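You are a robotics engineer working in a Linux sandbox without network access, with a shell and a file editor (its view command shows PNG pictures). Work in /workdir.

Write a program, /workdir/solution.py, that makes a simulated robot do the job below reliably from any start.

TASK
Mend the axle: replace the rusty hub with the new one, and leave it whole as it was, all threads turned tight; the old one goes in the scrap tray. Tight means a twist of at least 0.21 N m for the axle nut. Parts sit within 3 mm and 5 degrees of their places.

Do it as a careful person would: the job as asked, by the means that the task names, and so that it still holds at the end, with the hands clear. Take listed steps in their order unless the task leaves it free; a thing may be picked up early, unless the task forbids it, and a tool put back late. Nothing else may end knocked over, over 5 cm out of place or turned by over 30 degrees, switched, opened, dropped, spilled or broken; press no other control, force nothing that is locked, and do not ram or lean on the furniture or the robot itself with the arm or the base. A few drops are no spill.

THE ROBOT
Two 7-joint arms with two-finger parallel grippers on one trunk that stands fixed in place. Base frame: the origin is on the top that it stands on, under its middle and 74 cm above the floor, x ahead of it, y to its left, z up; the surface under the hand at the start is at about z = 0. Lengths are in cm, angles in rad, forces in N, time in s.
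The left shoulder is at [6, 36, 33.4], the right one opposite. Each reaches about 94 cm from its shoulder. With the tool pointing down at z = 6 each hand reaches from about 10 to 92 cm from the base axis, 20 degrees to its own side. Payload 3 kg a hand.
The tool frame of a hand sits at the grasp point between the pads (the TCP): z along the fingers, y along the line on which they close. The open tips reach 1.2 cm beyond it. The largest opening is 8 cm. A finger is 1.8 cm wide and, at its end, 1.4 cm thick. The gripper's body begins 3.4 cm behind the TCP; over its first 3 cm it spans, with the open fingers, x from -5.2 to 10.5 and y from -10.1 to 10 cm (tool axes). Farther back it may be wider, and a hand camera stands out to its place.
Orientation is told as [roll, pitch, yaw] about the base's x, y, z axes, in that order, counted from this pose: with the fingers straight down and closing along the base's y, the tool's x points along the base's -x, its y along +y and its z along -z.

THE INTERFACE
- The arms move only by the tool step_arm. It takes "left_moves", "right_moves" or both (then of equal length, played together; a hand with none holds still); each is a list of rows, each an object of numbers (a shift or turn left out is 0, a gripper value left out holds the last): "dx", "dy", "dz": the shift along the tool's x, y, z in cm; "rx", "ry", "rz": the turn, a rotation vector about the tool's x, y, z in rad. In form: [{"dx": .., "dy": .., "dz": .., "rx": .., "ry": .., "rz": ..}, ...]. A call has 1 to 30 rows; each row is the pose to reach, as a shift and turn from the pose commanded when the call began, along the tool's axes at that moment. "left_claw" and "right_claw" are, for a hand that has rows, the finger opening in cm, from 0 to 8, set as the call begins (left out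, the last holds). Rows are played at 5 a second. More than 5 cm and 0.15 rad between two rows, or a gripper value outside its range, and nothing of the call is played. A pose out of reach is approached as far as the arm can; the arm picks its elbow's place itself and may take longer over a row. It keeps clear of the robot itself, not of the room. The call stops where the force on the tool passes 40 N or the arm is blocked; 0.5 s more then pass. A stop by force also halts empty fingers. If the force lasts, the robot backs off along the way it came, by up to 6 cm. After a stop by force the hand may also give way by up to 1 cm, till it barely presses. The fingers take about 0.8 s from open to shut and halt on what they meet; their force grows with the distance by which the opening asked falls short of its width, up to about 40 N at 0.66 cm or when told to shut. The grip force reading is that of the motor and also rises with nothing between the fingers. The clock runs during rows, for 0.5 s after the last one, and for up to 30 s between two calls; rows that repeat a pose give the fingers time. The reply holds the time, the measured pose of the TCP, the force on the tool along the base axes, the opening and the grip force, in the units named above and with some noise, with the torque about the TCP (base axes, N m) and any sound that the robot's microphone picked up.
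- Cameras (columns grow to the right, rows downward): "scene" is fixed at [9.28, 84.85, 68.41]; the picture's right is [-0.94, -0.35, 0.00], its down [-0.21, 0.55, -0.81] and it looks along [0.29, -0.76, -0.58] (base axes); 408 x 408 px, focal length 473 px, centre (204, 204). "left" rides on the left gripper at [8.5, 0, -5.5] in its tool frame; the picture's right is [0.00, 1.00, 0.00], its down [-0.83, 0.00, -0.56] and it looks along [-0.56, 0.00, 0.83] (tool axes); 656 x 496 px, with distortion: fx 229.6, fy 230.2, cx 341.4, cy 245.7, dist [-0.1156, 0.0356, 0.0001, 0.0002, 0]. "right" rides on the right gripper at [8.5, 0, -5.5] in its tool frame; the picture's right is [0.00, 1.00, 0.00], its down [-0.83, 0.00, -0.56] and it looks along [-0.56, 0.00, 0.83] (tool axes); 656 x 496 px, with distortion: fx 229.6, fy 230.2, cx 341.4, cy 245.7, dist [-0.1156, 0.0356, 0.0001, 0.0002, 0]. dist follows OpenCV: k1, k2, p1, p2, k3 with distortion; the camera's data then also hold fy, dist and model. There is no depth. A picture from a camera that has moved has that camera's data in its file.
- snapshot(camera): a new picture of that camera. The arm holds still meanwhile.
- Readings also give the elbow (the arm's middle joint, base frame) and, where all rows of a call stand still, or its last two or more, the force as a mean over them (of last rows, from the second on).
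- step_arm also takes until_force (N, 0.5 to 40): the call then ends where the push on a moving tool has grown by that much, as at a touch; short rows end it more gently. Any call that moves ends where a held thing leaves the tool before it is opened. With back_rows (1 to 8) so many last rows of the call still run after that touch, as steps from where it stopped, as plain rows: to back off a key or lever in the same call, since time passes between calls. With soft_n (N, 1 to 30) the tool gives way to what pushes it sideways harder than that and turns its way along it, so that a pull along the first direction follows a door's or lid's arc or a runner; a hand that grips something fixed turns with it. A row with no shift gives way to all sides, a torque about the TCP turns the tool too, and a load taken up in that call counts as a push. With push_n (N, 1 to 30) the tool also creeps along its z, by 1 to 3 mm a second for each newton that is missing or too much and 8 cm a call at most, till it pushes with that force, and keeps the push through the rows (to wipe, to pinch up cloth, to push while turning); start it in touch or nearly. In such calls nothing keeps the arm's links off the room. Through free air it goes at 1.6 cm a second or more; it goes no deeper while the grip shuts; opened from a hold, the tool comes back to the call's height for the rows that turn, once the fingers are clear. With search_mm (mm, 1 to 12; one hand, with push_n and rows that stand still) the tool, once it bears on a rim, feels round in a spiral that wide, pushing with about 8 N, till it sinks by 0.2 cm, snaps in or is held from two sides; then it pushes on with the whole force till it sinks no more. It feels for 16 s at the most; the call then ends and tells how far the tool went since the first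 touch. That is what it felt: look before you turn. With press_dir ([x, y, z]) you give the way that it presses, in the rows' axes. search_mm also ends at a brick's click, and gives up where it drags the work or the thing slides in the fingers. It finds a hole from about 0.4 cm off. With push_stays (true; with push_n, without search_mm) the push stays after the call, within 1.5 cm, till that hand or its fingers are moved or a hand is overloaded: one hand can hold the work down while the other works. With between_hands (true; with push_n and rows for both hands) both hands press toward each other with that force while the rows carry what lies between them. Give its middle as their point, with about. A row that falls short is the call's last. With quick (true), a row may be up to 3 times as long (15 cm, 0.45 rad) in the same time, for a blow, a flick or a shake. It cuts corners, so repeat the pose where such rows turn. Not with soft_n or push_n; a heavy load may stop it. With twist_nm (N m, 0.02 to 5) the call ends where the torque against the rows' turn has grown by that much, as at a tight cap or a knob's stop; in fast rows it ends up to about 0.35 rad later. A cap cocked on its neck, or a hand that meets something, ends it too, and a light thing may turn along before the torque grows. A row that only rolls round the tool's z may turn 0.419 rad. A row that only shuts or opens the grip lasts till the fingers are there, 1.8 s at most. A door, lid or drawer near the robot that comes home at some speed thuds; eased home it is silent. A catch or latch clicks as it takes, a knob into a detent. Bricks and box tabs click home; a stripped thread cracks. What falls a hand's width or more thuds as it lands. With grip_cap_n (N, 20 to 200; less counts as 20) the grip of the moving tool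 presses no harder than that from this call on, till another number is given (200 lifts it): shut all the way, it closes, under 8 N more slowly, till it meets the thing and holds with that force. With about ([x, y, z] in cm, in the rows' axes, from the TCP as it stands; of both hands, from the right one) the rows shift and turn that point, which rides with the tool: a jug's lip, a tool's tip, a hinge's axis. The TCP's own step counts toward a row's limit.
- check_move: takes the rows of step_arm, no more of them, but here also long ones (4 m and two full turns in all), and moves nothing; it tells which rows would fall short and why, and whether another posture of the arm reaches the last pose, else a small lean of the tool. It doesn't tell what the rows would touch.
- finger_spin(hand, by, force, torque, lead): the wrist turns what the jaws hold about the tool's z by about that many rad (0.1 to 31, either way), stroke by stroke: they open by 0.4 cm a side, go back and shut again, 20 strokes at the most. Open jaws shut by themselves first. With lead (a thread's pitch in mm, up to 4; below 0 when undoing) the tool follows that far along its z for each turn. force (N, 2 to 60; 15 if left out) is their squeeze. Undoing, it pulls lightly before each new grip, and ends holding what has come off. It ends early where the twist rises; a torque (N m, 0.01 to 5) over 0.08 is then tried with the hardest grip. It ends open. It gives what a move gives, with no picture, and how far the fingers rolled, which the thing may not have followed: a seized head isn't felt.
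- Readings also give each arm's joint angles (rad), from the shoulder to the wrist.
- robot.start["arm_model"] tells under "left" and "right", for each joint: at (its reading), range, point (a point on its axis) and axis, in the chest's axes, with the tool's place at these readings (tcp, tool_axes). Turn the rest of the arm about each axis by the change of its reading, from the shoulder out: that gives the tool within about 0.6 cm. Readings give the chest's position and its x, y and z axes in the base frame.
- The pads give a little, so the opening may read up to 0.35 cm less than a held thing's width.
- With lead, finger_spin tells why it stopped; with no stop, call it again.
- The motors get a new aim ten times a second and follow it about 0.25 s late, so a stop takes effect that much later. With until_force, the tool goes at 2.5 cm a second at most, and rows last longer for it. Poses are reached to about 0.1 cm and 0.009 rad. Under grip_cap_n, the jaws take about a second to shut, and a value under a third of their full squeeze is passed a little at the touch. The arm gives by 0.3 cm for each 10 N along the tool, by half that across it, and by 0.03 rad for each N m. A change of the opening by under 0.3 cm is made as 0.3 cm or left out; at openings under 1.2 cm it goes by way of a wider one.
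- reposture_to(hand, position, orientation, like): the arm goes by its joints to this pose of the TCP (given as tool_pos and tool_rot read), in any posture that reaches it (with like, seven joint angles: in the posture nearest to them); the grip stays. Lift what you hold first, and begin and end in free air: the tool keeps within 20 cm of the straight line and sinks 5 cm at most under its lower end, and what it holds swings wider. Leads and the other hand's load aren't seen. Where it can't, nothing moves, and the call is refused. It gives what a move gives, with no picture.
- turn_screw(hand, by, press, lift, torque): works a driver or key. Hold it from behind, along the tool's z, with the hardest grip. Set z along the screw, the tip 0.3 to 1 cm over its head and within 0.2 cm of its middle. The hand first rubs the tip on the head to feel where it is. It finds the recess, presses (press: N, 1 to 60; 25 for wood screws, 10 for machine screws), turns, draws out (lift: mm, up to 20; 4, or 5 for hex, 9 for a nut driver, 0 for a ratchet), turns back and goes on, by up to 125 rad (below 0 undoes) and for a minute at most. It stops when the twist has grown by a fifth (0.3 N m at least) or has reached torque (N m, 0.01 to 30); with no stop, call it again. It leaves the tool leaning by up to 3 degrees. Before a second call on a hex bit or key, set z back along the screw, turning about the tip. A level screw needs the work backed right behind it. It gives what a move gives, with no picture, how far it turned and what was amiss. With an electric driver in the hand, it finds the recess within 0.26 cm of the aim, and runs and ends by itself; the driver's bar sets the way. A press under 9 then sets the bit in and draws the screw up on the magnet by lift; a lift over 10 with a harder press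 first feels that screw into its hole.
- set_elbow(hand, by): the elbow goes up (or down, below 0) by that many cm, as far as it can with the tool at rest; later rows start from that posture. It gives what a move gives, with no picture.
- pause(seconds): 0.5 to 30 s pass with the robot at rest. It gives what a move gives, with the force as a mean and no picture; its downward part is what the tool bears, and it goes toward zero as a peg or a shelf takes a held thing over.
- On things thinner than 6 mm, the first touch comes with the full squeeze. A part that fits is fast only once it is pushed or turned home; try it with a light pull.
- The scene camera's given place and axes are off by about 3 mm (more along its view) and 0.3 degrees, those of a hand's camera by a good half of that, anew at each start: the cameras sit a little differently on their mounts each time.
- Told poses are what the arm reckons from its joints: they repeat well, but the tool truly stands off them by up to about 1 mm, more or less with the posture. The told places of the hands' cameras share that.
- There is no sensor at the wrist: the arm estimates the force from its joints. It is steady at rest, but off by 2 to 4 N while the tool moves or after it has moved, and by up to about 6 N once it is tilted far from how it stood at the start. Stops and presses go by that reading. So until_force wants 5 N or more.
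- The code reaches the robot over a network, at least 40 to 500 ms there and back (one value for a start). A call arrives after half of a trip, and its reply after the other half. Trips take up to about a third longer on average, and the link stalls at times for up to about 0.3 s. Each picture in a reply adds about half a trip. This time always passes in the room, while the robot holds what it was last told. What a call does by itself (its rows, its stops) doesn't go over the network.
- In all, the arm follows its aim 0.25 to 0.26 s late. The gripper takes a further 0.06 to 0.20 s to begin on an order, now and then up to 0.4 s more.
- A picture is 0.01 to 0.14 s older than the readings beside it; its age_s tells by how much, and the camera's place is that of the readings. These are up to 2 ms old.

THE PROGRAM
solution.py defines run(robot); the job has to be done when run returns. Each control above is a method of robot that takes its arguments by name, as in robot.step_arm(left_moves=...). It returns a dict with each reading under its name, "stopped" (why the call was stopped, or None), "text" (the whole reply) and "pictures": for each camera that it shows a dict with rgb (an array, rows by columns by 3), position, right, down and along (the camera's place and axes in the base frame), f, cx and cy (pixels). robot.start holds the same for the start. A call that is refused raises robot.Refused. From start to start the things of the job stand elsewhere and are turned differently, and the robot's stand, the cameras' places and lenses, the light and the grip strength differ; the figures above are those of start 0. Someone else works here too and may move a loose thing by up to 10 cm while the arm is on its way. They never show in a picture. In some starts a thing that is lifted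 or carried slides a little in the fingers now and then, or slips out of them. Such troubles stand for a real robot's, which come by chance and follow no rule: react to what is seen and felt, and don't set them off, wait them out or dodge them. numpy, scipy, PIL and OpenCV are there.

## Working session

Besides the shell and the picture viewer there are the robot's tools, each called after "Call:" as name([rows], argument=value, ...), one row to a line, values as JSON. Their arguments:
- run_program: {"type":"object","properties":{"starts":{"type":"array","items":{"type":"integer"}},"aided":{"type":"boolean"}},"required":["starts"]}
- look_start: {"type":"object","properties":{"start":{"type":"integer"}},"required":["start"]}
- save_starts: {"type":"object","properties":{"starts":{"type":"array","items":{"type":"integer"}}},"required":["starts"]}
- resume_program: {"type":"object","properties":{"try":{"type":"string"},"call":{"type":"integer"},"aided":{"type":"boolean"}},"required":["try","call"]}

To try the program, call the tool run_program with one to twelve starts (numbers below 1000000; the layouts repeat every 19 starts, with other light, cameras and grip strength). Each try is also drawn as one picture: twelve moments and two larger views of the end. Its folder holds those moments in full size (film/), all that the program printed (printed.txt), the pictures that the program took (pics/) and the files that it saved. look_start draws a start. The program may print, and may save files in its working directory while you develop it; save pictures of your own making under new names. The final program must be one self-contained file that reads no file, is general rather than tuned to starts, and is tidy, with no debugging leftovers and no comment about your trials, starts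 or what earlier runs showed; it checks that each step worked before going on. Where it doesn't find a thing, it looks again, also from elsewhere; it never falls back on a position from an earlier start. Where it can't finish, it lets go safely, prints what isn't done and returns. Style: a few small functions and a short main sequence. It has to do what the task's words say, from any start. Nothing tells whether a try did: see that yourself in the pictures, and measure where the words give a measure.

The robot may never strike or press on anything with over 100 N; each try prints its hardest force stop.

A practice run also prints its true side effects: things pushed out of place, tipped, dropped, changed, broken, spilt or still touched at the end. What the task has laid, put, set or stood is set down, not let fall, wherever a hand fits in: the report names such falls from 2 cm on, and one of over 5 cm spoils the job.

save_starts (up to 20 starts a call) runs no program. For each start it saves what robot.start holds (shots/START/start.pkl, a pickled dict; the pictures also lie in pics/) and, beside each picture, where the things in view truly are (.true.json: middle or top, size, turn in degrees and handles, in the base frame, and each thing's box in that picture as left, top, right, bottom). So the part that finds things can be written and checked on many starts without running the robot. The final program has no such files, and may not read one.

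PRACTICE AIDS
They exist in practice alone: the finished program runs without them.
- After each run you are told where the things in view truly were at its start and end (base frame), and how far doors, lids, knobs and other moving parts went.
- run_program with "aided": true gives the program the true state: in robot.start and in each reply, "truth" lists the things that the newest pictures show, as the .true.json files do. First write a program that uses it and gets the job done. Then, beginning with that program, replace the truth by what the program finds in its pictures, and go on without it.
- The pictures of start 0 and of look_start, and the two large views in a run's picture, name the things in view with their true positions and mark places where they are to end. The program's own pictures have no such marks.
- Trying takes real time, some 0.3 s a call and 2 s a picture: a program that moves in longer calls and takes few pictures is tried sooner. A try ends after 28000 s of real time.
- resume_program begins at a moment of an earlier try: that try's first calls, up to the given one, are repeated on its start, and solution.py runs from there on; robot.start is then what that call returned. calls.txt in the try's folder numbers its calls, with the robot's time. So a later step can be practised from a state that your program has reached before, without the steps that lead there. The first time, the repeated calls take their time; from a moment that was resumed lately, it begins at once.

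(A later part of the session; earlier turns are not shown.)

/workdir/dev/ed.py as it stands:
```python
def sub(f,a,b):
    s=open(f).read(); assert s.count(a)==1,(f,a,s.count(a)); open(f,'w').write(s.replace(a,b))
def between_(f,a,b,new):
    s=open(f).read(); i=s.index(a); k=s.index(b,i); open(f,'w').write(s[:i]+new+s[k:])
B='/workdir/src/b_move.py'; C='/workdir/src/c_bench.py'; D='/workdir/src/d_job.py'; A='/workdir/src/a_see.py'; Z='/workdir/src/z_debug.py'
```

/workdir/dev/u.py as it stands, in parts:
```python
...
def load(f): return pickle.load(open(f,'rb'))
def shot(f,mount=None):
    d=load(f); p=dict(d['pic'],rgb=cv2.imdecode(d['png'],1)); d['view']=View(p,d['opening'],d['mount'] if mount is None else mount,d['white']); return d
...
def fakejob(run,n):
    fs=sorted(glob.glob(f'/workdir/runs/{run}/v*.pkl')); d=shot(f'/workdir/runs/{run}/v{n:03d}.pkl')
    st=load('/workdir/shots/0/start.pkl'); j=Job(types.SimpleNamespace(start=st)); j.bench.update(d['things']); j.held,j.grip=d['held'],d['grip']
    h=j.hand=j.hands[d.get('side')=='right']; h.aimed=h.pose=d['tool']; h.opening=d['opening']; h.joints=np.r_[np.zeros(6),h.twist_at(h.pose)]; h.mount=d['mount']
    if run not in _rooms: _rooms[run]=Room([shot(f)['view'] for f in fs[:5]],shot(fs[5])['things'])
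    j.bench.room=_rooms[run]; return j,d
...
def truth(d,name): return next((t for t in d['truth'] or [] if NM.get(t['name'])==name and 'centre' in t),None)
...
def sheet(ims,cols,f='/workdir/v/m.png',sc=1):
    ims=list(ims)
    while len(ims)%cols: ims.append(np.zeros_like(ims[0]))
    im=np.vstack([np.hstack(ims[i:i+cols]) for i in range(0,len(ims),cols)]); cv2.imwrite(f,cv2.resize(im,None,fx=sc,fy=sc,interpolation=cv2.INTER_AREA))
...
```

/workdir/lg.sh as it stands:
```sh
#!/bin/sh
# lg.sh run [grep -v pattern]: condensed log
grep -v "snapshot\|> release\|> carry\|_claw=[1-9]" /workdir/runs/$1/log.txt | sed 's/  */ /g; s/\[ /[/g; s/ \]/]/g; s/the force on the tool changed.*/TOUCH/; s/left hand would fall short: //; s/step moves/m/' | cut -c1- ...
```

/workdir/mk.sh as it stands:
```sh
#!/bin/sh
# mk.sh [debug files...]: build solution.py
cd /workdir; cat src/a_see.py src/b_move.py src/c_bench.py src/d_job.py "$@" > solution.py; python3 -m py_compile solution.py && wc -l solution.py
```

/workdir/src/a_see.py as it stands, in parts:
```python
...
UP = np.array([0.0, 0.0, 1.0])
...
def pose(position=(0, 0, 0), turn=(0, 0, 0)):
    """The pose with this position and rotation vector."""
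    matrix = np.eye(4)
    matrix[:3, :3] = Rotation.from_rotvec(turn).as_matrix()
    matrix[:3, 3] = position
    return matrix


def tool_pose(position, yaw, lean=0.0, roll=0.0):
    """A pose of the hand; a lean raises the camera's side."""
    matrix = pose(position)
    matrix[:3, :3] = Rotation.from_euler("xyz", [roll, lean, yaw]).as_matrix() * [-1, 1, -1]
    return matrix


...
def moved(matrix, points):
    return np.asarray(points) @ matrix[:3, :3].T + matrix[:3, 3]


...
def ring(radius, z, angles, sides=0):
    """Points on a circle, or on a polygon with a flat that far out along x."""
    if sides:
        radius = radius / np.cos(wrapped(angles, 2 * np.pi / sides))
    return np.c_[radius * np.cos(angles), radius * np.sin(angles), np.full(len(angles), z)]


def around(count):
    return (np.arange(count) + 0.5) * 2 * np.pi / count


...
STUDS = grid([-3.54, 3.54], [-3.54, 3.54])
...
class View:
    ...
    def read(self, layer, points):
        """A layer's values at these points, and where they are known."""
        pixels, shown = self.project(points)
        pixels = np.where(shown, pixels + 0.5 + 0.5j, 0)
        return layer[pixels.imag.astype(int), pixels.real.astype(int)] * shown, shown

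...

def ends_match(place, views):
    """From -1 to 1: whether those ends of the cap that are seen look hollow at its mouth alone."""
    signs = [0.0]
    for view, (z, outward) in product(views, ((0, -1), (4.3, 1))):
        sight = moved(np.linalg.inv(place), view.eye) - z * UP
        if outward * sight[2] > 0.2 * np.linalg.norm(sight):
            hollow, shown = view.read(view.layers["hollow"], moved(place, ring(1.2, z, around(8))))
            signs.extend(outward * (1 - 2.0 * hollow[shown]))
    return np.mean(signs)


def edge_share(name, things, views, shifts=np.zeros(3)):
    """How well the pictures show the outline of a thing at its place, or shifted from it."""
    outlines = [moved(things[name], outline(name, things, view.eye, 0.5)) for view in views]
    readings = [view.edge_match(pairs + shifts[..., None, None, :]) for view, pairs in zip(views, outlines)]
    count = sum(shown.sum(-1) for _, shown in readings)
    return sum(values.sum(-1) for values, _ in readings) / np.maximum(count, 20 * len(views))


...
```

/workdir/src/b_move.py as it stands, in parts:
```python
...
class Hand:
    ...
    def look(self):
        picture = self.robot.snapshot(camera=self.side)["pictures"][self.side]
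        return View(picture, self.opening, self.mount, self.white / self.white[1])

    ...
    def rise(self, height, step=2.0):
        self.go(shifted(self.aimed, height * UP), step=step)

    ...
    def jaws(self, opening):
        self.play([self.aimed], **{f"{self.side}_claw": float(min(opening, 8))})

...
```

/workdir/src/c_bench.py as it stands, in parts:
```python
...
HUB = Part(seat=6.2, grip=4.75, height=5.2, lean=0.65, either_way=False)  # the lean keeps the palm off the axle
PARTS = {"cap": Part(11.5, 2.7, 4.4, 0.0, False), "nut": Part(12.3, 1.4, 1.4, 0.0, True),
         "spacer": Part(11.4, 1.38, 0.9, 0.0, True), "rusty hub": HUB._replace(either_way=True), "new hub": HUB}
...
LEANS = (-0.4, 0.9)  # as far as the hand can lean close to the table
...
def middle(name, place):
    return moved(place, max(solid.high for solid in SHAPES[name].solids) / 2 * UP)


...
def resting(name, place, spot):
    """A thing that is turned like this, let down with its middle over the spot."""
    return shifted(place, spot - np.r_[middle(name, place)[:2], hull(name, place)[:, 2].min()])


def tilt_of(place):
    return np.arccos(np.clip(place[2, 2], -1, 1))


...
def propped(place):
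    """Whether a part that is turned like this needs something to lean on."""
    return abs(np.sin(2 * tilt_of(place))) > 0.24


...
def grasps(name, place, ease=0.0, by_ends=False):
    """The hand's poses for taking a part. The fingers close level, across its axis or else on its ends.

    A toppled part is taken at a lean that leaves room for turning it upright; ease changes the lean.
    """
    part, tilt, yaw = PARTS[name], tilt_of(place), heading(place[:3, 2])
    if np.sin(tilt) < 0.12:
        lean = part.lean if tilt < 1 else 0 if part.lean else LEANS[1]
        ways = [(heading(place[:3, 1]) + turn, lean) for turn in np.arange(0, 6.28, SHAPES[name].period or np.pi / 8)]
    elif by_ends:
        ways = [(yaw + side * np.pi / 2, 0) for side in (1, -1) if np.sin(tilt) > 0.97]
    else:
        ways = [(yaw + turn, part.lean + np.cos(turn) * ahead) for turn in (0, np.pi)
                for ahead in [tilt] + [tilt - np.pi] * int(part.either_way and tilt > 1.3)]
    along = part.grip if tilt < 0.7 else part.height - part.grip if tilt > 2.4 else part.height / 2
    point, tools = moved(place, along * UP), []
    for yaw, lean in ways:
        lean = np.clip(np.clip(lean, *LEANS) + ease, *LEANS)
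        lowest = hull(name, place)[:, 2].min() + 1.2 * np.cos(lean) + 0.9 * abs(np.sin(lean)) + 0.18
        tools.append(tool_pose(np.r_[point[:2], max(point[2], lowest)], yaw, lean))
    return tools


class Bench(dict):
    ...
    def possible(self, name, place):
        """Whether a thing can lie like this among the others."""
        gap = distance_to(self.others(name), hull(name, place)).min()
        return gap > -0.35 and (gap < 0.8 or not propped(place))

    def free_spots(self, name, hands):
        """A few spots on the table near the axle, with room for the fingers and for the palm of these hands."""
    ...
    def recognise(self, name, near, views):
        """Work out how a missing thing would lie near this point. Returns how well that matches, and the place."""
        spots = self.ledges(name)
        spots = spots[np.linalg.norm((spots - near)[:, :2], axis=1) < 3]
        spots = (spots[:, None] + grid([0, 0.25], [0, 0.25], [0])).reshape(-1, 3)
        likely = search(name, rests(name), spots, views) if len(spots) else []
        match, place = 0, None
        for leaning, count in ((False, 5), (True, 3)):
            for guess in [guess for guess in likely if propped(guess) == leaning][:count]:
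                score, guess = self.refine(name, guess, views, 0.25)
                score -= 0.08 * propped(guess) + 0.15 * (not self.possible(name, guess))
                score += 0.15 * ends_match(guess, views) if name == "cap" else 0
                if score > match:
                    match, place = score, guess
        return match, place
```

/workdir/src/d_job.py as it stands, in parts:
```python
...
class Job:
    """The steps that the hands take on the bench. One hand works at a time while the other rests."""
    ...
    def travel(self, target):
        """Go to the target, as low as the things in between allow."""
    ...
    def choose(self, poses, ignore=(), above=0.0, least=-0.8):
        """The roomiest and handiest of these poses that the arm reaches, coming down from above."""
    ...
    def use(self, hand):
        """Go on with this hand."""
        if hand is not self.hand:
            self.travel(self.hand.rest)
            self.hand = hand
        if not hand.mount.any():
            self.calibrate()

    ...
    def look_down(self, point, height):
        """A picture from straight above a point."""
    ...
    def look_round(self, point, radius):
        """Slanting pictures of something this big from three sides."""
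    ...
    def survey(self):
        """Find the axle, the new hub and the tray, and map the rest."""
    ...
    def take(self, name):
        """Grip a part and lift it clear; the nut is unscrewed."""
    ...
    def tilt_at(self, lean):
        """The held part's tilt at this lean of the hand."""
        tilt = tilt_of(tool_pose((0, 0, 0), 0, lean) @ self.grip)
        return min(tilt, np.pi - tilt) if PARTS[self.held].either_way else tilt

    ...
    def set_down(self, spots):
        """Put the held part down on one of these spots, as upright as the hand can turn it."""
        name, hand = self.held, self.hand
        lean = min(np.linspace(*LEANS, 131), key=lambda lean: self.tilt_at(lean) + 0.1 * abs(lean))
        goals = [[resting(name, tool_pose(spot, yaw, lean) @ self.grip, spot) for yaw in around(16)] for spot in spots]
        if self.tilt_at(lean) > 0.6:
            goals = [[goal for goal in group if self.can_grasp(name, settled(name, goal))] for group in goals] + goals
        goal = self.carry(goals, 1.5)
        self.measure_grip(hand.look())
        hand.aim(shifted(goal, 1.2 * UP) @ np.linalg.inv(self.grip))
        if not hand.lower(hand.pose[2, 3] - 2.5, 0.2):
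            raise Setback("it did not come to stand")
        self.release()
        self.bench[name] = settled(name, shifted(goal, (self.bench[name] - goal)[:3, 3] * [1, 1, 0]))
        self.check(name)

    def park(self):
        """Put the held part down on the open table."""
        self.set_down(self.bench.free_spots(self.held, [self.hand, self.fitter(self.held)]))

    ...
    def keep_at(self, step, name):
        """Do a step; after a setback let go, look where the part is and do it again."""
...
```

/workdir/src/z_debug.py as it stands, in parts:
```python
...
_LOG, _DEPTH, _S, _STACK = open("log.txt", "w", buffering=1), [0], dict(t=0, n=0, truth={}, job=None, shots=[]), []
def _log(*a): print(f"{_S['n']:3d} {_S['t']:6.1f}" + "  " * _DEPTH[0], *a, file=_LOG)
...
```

View /workdir/runs/030_start57/film.png

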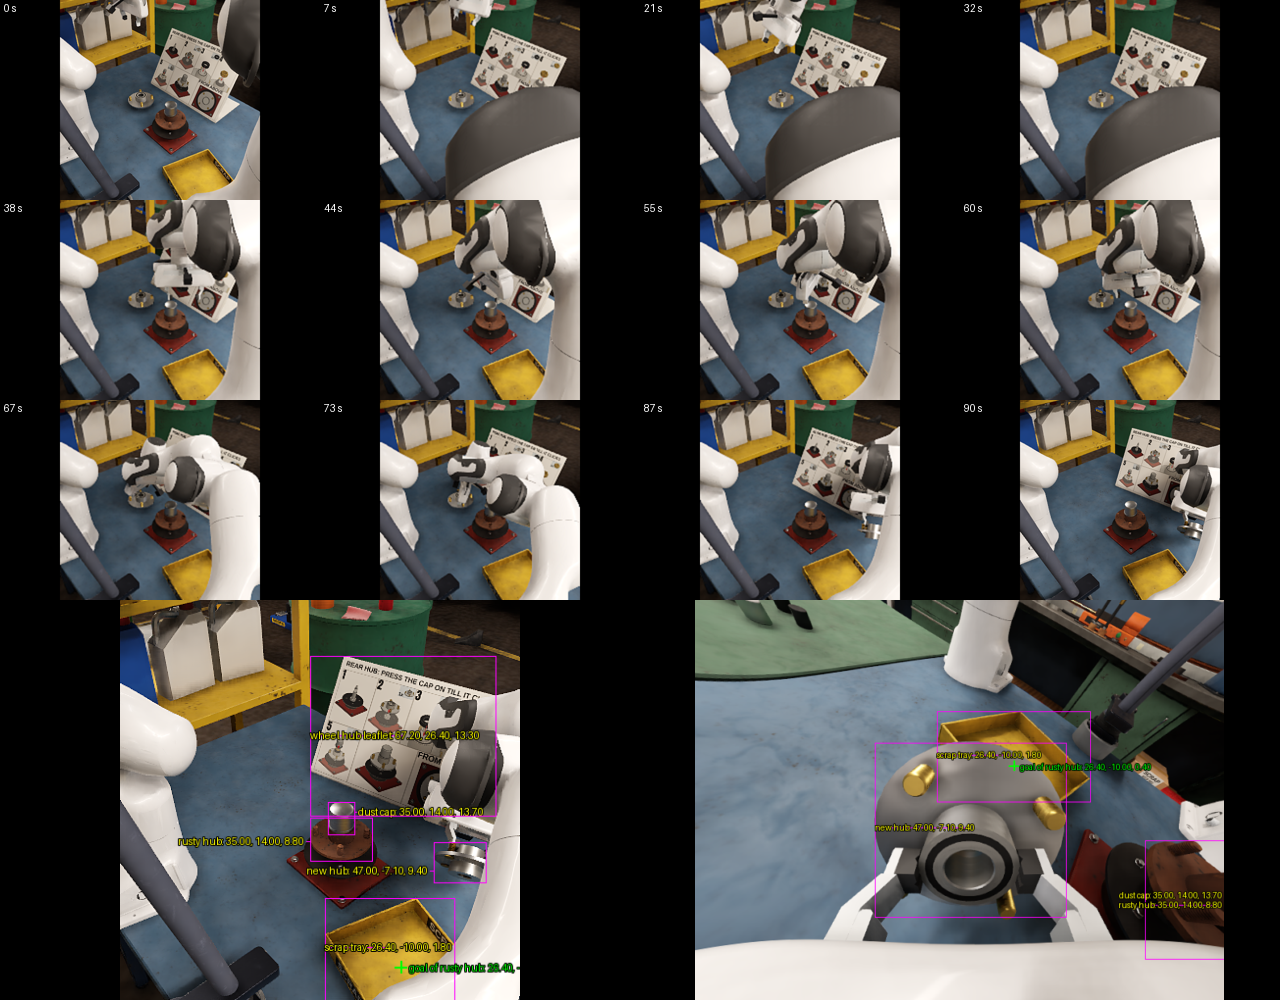

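```bash
cd /workdir && ./lg.sh 030_start57 | tail -32 | cut -c1-150; python3 - <<'E'
import pickle,glob
for f in sorted(glob.glob('/workdir/runs/030_start57/v*.pkl')):
    d=pickle.load(open(f,'rb')); t=[t for t in d['truth'] or [] if 'leaflet' in t['name']]
    print(f[-8:],[(x.get('centre'),x['yaw']) for x in t])
E
```

```text
 0 0.0 > survey 
 1 4.2 m=17 [43.94 49.42 35.92] [0. 0. 0.] F [0. -0. -0.] op 7.99 
 3 6.9 m=7 [48.06 44.96 36.04] [0. 0.6 0.2] F [-0. 1. -0.] op 7.99 
 6 10.6 m=8 [49.99 19.98 36.03] [-0. 0.6 -0.3] F [0. 2. -1.] op 7.99 
 9 14.4 m=10 [44.95 -12. 36.] [0. 0.6 -0.8] F [-1. 2. -2.] op 7.99 
 12 18.0 m=8 [26.01 5.04 36.] [-0. 0.6 -1.] F [0. -0. -2.] op 7.99 
 15 21.5 m=8 [29.95 30.05 36.08] [0. 0.6 -0.2] F [-0. 1. -2.] op 7.99 
 16 21.5 refines 0.43/0 0.93/0 0.71/0
 16 21.5 > take new hub at [38.04 37.69 2.72] yaw 11 tilt 0 ERR [-0.26 0.19 0.12] true tilt 0 yaw 101.0
 17 31.9 m=12 [32.12 59.95 48.08] [0. 0. 0.7] F [1. 0. -1.] op 7.99 
 17 31.9 > calibrate 
 18 37.7 stepR moves=24 [34.53 7.32 23.59] [-0. 0.49 0.89] F [-2. -2. -0.] op 7.99 q [0.8 0.3 0.2 1.9 0. 1.5 0.1] 
 19 39.4 stepR moves=4 [34.89 14.29 21.02] [-0. 0.55 1.05] F [-1. -2. -0.] op 7.99 
 21 43.5 stepR moves=13 [34.83 14.22 20.98] [-0. -0. -0.15] F [-2. -2. 0.] op 7.99 q [1. 0.2 0.1 2.1 -0. 0.8 1.2] 
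 23 49.9 stepR moves=24 [34.85 14.26 21.02] [-0. 0. 2.7] F [-1. -1. -0.] op 7.99 q [0.7 0.3 0.4 2.1 -0.1 0.8 -1.6] 
 24 51.6 stepR moves=4 [34.88 14.23 21.03] [0. 0. 3.05] F [0. -1. 0.] op 7.99 
 26 55.1 stepR moves=10 [34.84 14.27 20.96] [0. -0.01 2.05] F [-0. -1. -1.] op 7.99 
 28 58.7 stepR moves=10 [34.88 14.22 20.98] [0. -0. 1.05] F [-1. 0. 1.] op 7.99 
 29 58.7 axle [35.05 14.09 -0.04] [0.21 -0.16 -0.04] [-0.05 -0.05 -0.21 0. -0. 0.]
 32 64.4 stepR moves=10 [38.02 37.68 8.52] [0. -0.35 1.76] F [-1. 0. 1.] op 7.99 
 33 64.4 measure new hub True m=0.75 at [38.34 37.59 2.65] yaw 11 tilt 0 ERR [0.04 0.09 0.05] true tilt 0 yaw 101.0
 34 66.6 stepR moves=2 [38.35 37.57 8.44] [0. -0.35 1.76] F [-0. 0. 1.] op 7.99 
 35 69.5 stepR moves=10 force=8 [38.31 37.58 4.82] [0. -0.35 1.76] F [-1. 0. 0.] op 7.99 
 36 69.5 measure new hub True m=0.66 at [38.32 37.59 2.66] yaw 46 tilt 0 ERR [0.02 0.09 0.06] true tilt 0 yaw 101.0
 37 72.6 stepR moves=7 [38.31 37.57 4.72] [0. -0.35 2.38] F [-1. 1. 1.] op 7.99 
 38 74.7 stepR moves=1 _claw=0 [38.34 37.56 4.76] [0. -0.35 2.38] F [-2. 2. 1.] op 5.18 
 39 75.9 stepR moves=2 [38.3 37.5 6.25] [0. -0.35 2.38] F [-1. -0. -12.] op 5.16 
 40 82.0 stepR moves=24 [46.68 3.83 13.75] [0.01 -0.08 1.01] F [0. 0. -12.] op 5.16 q [0.5 0.3 0.3 2.2 -0.1 0.5 -0.2] 
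 41 84.5 stepR moves=8 [49.01 -6. 15.94] [0. -0. 0.61] F [-0. -1. -12.] op 5.16 
 42 87.4 stepR moves=10 [49.03 -6. 10.94] [0. 0.99 0.61] F [-3. -3. -13.] op 5.02 
 43 90.2 stepR moves=24 [49.1 -6. 10.79] [0.68 1.1 1.29] F [-2. -3. -13.] op 5.02 q [0.5 1.1 0.2 1. -0.1 2.2 -0.2] the arm was blocked; the commanded 
 43 90.2 END cpu 9.373301014
v004.pkl [([62.7, 27.0, 13.3], -88.0)]
v007.pkl [([62.7, 27.0, 13.3], -88.0)]
v010.pkl []
v013.pkl []
v016.pkl [([62.7, 27.0, 13.3], -88.0)]
v020.pkl [([62.7, 27.0, 13.3], -88.0)]
v022.pkl [([62.7, 27.0, 13.3], -88.0)]
v025.pkl [([62.7, 27.0, 13.3], -88.0)]
v027.pkl [([62.7, 27.0, 13.3], -88.0)]
v029.pkl [([62.7, 27.0, 13.3], -88.0)]
v033.pkl [([62.7, 27.0, 13.3], -88.0)]
v036.pkl [([62.7, 27.0, 13.3], -88.0)]
```

```bash
cd /workdir && cat > src/x_hub.py <<'E'


# ======== practice: drop the new hub upside down
def _run(robot):
    job = Job(robot); b = job.bench; job.survey(); name = 'new hub'
    PARTS[name] = HUB._replace(lean=0.9)
    job.keep_at(lambda n: job.take(n) or True, name); PARTS[name] = HUB; h = job.hand
    spots = list(b.free_spots(name, [h]))
    tool = job.choose([tool_pose(spot + 10 * UP, yaw, -1.15) for spot in spots for yaw in around(16)], [name], 0, least=0.5)
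    job.travel(tool)
    h.jaws(8); job.held = None; b.pop(name); robot.pause(seconds=3); h.rise(12); job.look_down(tool[:3, 3] * [1, 1, 0], 26)
    _S['who'] = name; h.look(); t = _S['truth'][name]; _log('TRUE', t)
    job.look_round(np.array(t['centre']), 6.1); job.look_down(np.array(t['centre']), 10)
E
./mk.sh src/z_debug.py src/x_hub.py
```

```text
1247 solution.py
```

Call:
run_program(starts=[57,59], aided=true)

```text
start 57: the program ran to its end; ended at 111 s after 59 calls; force stops 0; side effects: none; picture: runs/031_start57/film.png
truly, at the start (base frame, cm): new hub middle [38.3, 37.5, 2.6], turned 101.0 degrees; dust cap middle [35.0, 14.0, 13.7], turned -90.0 degrees; rusty hub middle [35.0, 14.0, 8.8], turned -90.0 degrees; scrap tray top [26.4, -10.0, 0.4], turned -105.0 degrees; wheel hub leaflet middle [62.7, 27.0, 13.3], turned -88.0 degrees; rust loosener can middle [68.0, -29.0, 11.0], turned -110.0 degrees
truly, at the end (base frame, cm): new hub middle [43.6, 49.5, 2.6], turned 140.0 degrees; wheel hub leaflet middle [62.7, 27.0, 13.3], turned -88.0 degrees; washer fluid pitcher middle [7.0, 60.0, 7.5], turned -85.0 degrees

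start 59: the program crashed; ended at 83 s after 40 calls; force stops 0; side effects: wh new is still touched; picture: runs/031_start59/film.png
truly, at the start (base frame, cm): new hub middle [39.6, 33.0, 2.6], turned -24.0 degrees; dust cap middle [35.0, 9.0, 13.7], turned -90.0 degrees; rusty hub middle [35.0, 9.0, 8.8], turned -90.0 degrees; scrap tray top [42.3, -19.9, 0.4], turned -56.0 degrees; wheel hub leaflet middle [62.2, 38.3, 13.3], turned -91.0 degrees; scrap tray middle [42.3, -19.9, 1.8], turned -56.0 degrees
truly, at the end (base frame, cm): new hub middle [58.9, 10.8, 23.9], turned -172.0 degrees; dust cap middle [35.0, 9.0, 13.7], turned -90.0 degrees; rusty hub middle [35.0, 9.0, 8.8], turned -90.0 degrees; scrap tray top [42.3, -19.9, 0.4], turned -56.0 degrees; wheel hub leaflet middle [62.2, 38.3, 13.3], turned -91.0 degrees; scrap tray middle [42.3, -19.9, 1.8], turned -56.0 degrees
Traceback (most recent call last):
  File "solution.py", line 1233, in run
    try: _run(_Robot(robot))
         ~~~~^^^^^^^^^^^^^^^
  File "solution.py", line 1244, in _run
    job.travel(tool)
    ~~~~~~~~~~^^^^^^
  File "solution.py", line 1214, in g
    try: r = f(self, *a, **k)
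             ~^^^^^^^^^^^^^^^
  File "solution.py", line 802, in travel
    self.hand.go(*raised[stride * (need[0] == 0):-1:stride], *raised[-1:] * int(need[-1] > 0), target, step=3.5)
    ~~~~~~~~~~~~^^^^^^^^^^^^^^^^^^^^^^^^^^^^^^^^^^^^^^^^^^^^^^^^^^^^^^^^^^^^^^^^^^^^^^^^^^^^^^^^^^^^^^^^^^^^^^^^
  File "solution.py", line 491, in go
    raise Setback("the arm did not get there")
<run_path>.Setback: the arm did not get there
```

```bash
cd /workdir && ./lg.sh 031_start57 | tail -22 | cut -c1-210; ./lg.sh 031_start59 | tail -7; ls runs/031_start57/*.pkl | tail -7
```

```text
 24 47.8 m=10 [34.86 14.25 20.99] [0. 0. -1.65] F [1. 0. -1.] op 7.99 
 26 51.4 m=10 [34.87 14.26 20.99] [0. 0. -0.64] F [-0. 0. -1.] op 7.99 
 27 51.4 axle [34.89 14.03 -0.07] [0.05 -0.22 -0.07] [0.08 -0.03 0.1 0. 0. -0.]
 30 58.8 m=19 [38.08 37.67 8.56] [0. 0.9 -1.38] F [-2. -0. -1.] op 7.99 q [0.1 0.2 0.2 2.6 -1. 1.1 -0.3] 
 31 58.8 measure new hub True m=0.76 at [38.21 37.54 2.65] yaw 10 tilt 0 ERR [-0.09 0.04 0.05] true tilt 0 yaw 101.0
 32 61.0 m=2 [38.21 37.54 8.47] [0. 0.9 -1.4] F [-2. 1. -2.] op 7.99 
 33 63.9 m=10 force=8 [38.18 37.55 4.81] [0. 0.9 -1.4] F [-1. 1. -1.] op 7.99 
 34 63.9 measure new hub True m=0.82 at [38.23 37.52 2.63] yaw 11 tilt 0 ERR [-0.07 0.02 0.03] true tilt 0 yaw 101.0
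 35 66.7 m=1 _claw=0 [38.21 37.54 4.82] [0. 0.9 -1.39] F [-1. 1. -1.] op 5.18 
 36 68.0 m=2 [38.18 37.59 6.28] [0. 0.9 -1.4] F [0. 1. -16.] op 5.18 
 38 73.5 m=19 [40.52 54.04 9.99] [-0.01 -1.15 -0.98] F [4. 0. -12.] op 5.02 q [-1. 0.3 0.2 2.5 1.1 1.2 -2.8] 
 40 78.8 paus conds=3 [40.48 53.97 10.02] [0. -1.15 -0.98] F [4. 0. -1.] op 7.99 q [-1. 0.3 0.2 2.5 1.1 1.2 -2.8] 
 41 81.3 m=8 [40.45 54. 21.95] [-0. -1.15 -0.98] F [4. 1. -1.] op 7.99 
 43 86.7 m=20 [42.75 55.21 25.99] [-0. 0.6 0.48] F [1. 1. 0.] op 7.99 q [-1.7 0.2 1.2 2.2 -0.1 1.5 0.1] 
 45 86.7 TRUE {'name': 'new hub', 'centre': [43.6, 49.5, 2.6], 'size': [12.2, 12.2, 5.2], 'yaw': 140.0, 'tilt': 0, 'foot_top_z': [0.0, 5.2]}
 47 91.4 m=11 [41.63 46.04 15.73] [0. 0. 1.04] F [1. 0. 1.] op 7.99 
 48 93.0 set_ by=20 [41.63 46.07 15.73] [0. 0. 1.04] F [0. 0. -0.] op 7.99 q [-1.2 -0.3 1. 2.8 0.5 0.6 0.4] 
 51 96.7 m=9 [39.64 48.92 15.74] [-0. 0. 0.14] F [2. 0. -0.] op 7.99 
 54 102.0 m=17 [44.32 53.42 15.65] [-0. 0. -1.75] F [1. -0. -1.] op 7.99 q [-0.8 -0.1 0.4 2.7 0. 0.5 -2.2] 
 57 108.9 m=24 [44.61 51.82 12.72] [-0.01 0.58 1.03] F [2. 1. 0.] op 7.99 q [-0.9 0.3 0.4 2.3 0.2 1.1 0.4] 
 58 110.2 m=2 [44.59 51.72 12.59] [-0. 0.6 1.15] F [3. 2. 0.] op 7.99 
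 59 110.2 END cpu 10.098034268
 35 69.7 m=2 [39.59 32.98 4.79] [-0. 0.9 -2.] F [-1. 0. -2.] op 7.99 
 36 71.8 m=1 _claw=0 [39.6 32.96 4.79] [-0. 0.9 -2.] F [-1. 0. -1.] op 5.2 
 37 73.1 m=2 [39.6 32.95 6.29] [0. 0.9 -2.] F [0. 0. -10.] op 5.2 
 39 80.2 m=24 [55.23 14.19 32.39] [0. -0.52 1.98] F [0. 1. -12.] op 5.13 q [0.1 0.3 0.4 1.7 -0.4 1.6 -3.6] 
 40 82.6 m=14 [58.81 9.86 26.34] [-0. -0.86 1.45] F [-0. -1. -11.] op 5.03 q [-0.2 1.1 1.5 1.6 -1.5 2.3 -3.6] left hand out of reach, approached as far as the arm can: ro
 40 82.6 SETBACK the arm did not get there
 40 82.6 END cpu 10.273669016
runs/031_start57/v034.pkl
runs/031_start57/v044.pkl
runs/031_start57/v045.pkl
runs/031_start57/v049.pkl
runs/031_start57/v052.pkl
runs/031_start57/v055.pkl
runs/031_start57/v059.pkl
```

```bash
cd /workdir && cat > dev/t17.py <<'E'
exec(open('/workdir/dev/u.py').read())
ims=[]
for n in (49,52,55,59):
    d=shot(f'/workdir/runs/031_start57/v{n:03d}.pkl'); ims.append(cv2.resize(d['view'].picture['rgb'][...,::-1],None,fx=.7,fy=.7))
sheet(ims,2)
E
python3 dev/t17.py
```

```text
(no output)
```

View /workdir/v/m.png

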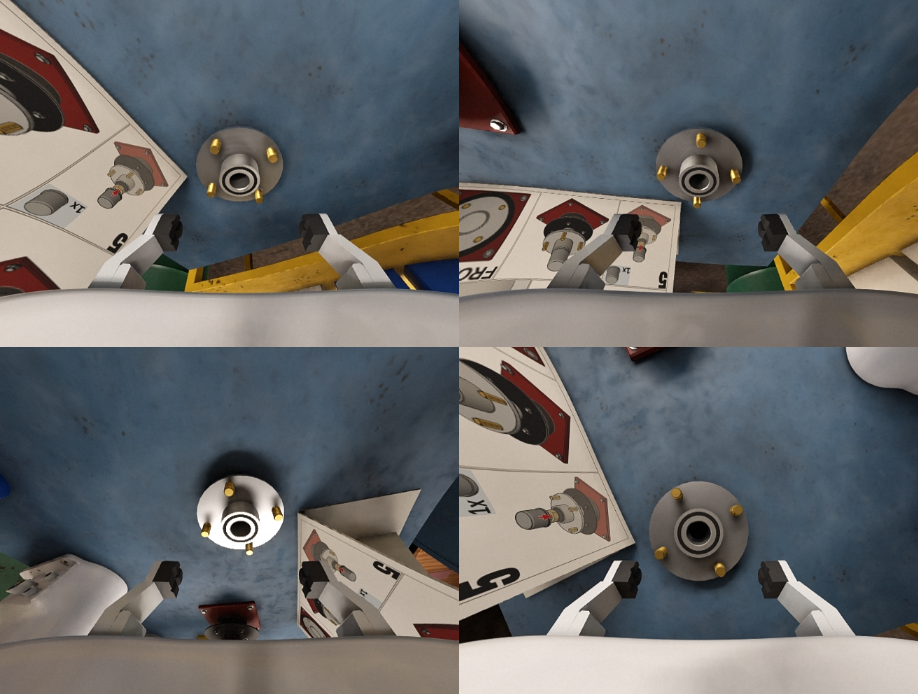

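```bash
cd /workdir && cat > /tmp/e.py <<'E'
exec(open('/workdir/dev/ed.py').read())
between_(A,'def ends_match','def edge_share','''def side_match(name, place, views):
    """A small gain or loss, by whether the pictures show the new hub's brass studs or the cap's hollow mouth."""
    signs = [0.0]
    for view in views:
        eye = moved(np.linalg.inv(place), view.eye)
        if name == "new hub" and eye[2] > 5:
            brass, shown = view.read(view.layers["yellow"], moved(place, np.c_[STUDS, np.full(4, 3.8)]))
            signs.extend(2.0 * brass[shown])
        for z, outward in ((0, -1), (4.3, 1)):
            if name == "cap" and outward * (eye[2] - z) > 0.2 * np.linalg.norm(eye - z * UP):
                hollow, shown = view.read(view.layers["hollow"], moved(place, ring(1.2, z, around(8))))
                signs.extend(outward * (1 - 2.0 * hollow[shown]))
    return 0.15 * np.mean(signs)


''')
sub(C,'''                score -= 0.08 * propped(guess) + 0.15 * (not self.possible(name, guess))
                score += 0.15 * ends_match(guess, views) if name == "cap" else 0
''','''                score += side_match(name, guess, views) - 0.08 * propped(guess) - 0.15 * (not self.possible(name, guess))
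''')
sub(C,'''lean = part.lean if tilt < 1 else 0 if part.lean else LEANS[1]''','''lean = part.lean if tilt < 1 else LEANS[name == "cap"]''')
sub(C,'''    along = part.grip if tilt < 0.7 else part.height - part.grip if tilt > 2.4 else part.height / 2
''','''    along = part.grip if tilt < np.pi / 2 else part.height - part.grip
    if np.sin(tilt) > 0.65 and "hub" not in name:
        along = part.height / 2
''')
sub(D,'''        lean = min(np.linspace(*LEANS, 131), key=lambda lean: self.tilt_at(lean) + 0.1 * abs(lean))
''','''        leans = np.arange(LEANS[0], 1.41 if name == "new hub" else LEANS[1], 0.01)
        lean = min(leans, key=lambda lean: self.tilt_at(lean) + 0.1 * abs(lean))
''')
E
python3 /tmp/e.py
cat > src/x_hub.py <<'E'


# ======== practice: turn the new hub over and back
def _run(robot):
    job = Job(robot); b = job.bench; job.survey(); n = 'new hub'
    job.use(job.hand)
    b[n] = resting(n, b[n] @ pose(turn=(np.pi, 0, 0)), b[n][:3, 3] * [1, 1, 0])
    job.keep_at(lambda n: (job.take(n), job.park(), True)[2], n); job.hand.look(); _log('TRUE', _S['truth'][n])
    job.keep_at(job.take_off, n); job.hand.look(); _log('TRUE', _S['truth'][n])
E
./mk.sh src/z_debug.py src/x_hub.py
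cat > dev/t18.py <<'E'
exec(open('/workdir/dev/u.py').read())
def group(run,ns,name):
    j,d=fakejob(run,ns[0]); vs=[shot(f'/workdir/runs/{run}/v{n:03d}.pkl') for n in ns]; t=[truth(x,name) for x in vs]; t=[x for x in t if x][0]
    j.bench.pop(name,None); t0=time.time(); m,p=j.bench.recognise(name,np.array(t['centre']),[x['view'] for x in vs])
    print(run,ns,f'{m:.2f}','tilt',np.degrees(tilt_of(p)).round(),'true',t['tilt'],'err',middle(name,p)-t['centre'],f'{time.time()-t0:.1f}s', side_match(name,p,[x['view'] for x in vs]))
group('031_start57',[49,52,55],'new hub')
group('028_start59',[209,212,215],'new hub')
E
python3 dev/t18.py
```

```text
1249 solution.py
031_start57 [49, 52, 55] 0.83 tilt 180.0 true 0 err [-0.01 -0.   -0.08] 8.6s 0.0
028_start59 [209, 212, 215] 0.72 tilt 19.0 true 19 err [-0.   -0.02  0.  ] 7.4s 0.27692307692307694
```

Call:
run_program(starts=[57,59], aided=true)

```text
start 57: the program crashed; ended at 288 s after 183 calls; force stops 2, the hardest at 40 N; side effects: none; picture: runs/032_start57/film.png
truly, at the start (base frame, cm): new hub middle [38.3, 37.5, 2.6], turned 101.0 degrees; dust cap middle [35.0, 14.0, 13.7], turned -90.0 degrees; rusty hub middle [35.0, 14.0, 8.8], turned -90.0 degrees; scrap tray top [26.4, -10.0, 0.4], turned -105.0 degrees; wheel hub leaflet middle [62.7, 27.0, 13.3], turned -88.0 degrees; rust loosener can middle [68.0, -29.0, 11.0], turned -110.0 degrees
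truly, at the end (base frame, cm): new hub middle [39.0, 27.4, 2.6], turned 3.0 degrees; dust cap middle [35.0, 14.0, 13.7], turned -90.0 degrees; rusty hub middle [35.0, 14.0, 8.8], turned -90.0 degrees; wheel hub leaflet middle [62.7, 27.0, 13.3], turned -88.0 degrees; scrap tray middle [26.4, -10.0, 1.8], turned -105.0 degrees
new hub: it slipped out of the fingers
new hub: the fingers met something
new hub: the fingers met something
new hub: the fingers met something
new hub: the fingers met something
new hub: the fingers met something
new hub: the fingers met something
new hub: the fingers met something
new hub: the fingers met something
new hub: the fingers met something
Traceback (most recent call last):
  File "solution.py", line 1239, in run
    try: _run(_Robot(robot))
         ~~~~^^^^^^^^^^^^^^^
  File "solution.py", line 1249, in _run
    job.keep_at(job.take_off, n); job.hand.look(); _log('TRUE', _S['truth'][n])
    ~~~~~~~~~~~^^^^^^^^^^^^^^^^^
  File "solution.py", line 1154, in keep_at
    raise GiveUp("it did not work in several tries")
<run_path>.GiveUp: it did not work in several tries

start 59: the program crashed; ended at 196 s after 183 calls; force stops 0; side effects: wh new is still touched; picture: runs/032_start59/film.png
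truly, at the start (base frame, cm): new hub middle [39.6, 33.0, 2.6], turned -24.0 degrees; dust cap middle [35.0, 9.0, 13.7], turned -90.0 degrees; rusty hub middle [35.0, 9.0, 8.8], turned -90.0 degrees; scrap tray top [42.3, -19.9, 0.4], turned -56.0 degrees; wheel hub leaflet middle [62.2, 38.3, 13.3], turned -91.0 degrees; scrap tray middle [42.3, -19.9, 1.8], turned -56.0 degrees
truly, at the end (base frame, cm): new hub middle [33.2, 36.4, 16.1], turned -24.0 degrees; dust cap middle [35.0, 9.0, 13.7], turned -90.0 degrees; rusty hub middle [35.0, 9.0, 8.8], turned -90.0 degrees; scrap tray top [42.3, -19.9, 0.4], turned -56.0 degrees; wheel hub leaflet middle [62.2, 38.3, 13.3], turned -91.0 degrees; washer fluid pitcher middle [7.0, 55.0, 7.5], turned -85.0 degrees
new hub: it is no longer there
new hub: the hand cannot get to its place
new hub: the hand cannot get to its place
new hub: the hand cannot get to its place
new hub: the hand cannot get to its place
new hub: the hand cannot get to its place
new hub: the hand cannot get to its place
new hub: the hand cannot get to its place
new hub: the hand cannot get to its place
new hub: the hand cannot get to its place
Traceback (most recent call last):
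  File "solution.py", line 1239, in run
    try: _run(_Robot(robot))
         ~~~~^^^^^^^^^^^^^^^
  File "solution.py", line 1248, in _run
    job.keep_at(lambda n: (job.take(n), job.park(), True)[2], n); job.hand.look(); _log('TRUE', _S['truth'][n])
    ~~~~~~~~~~~^^^^^^^^^^^^^^^^^^^^^^^^^^^^^^^^^^^^^^^^^^^^^^^^^
  File "solution.py", line 1154, in keep_at
    raise GiveUp("it did not work in several tries")
<run_path>.GiveUp: it did not work in several tries
```

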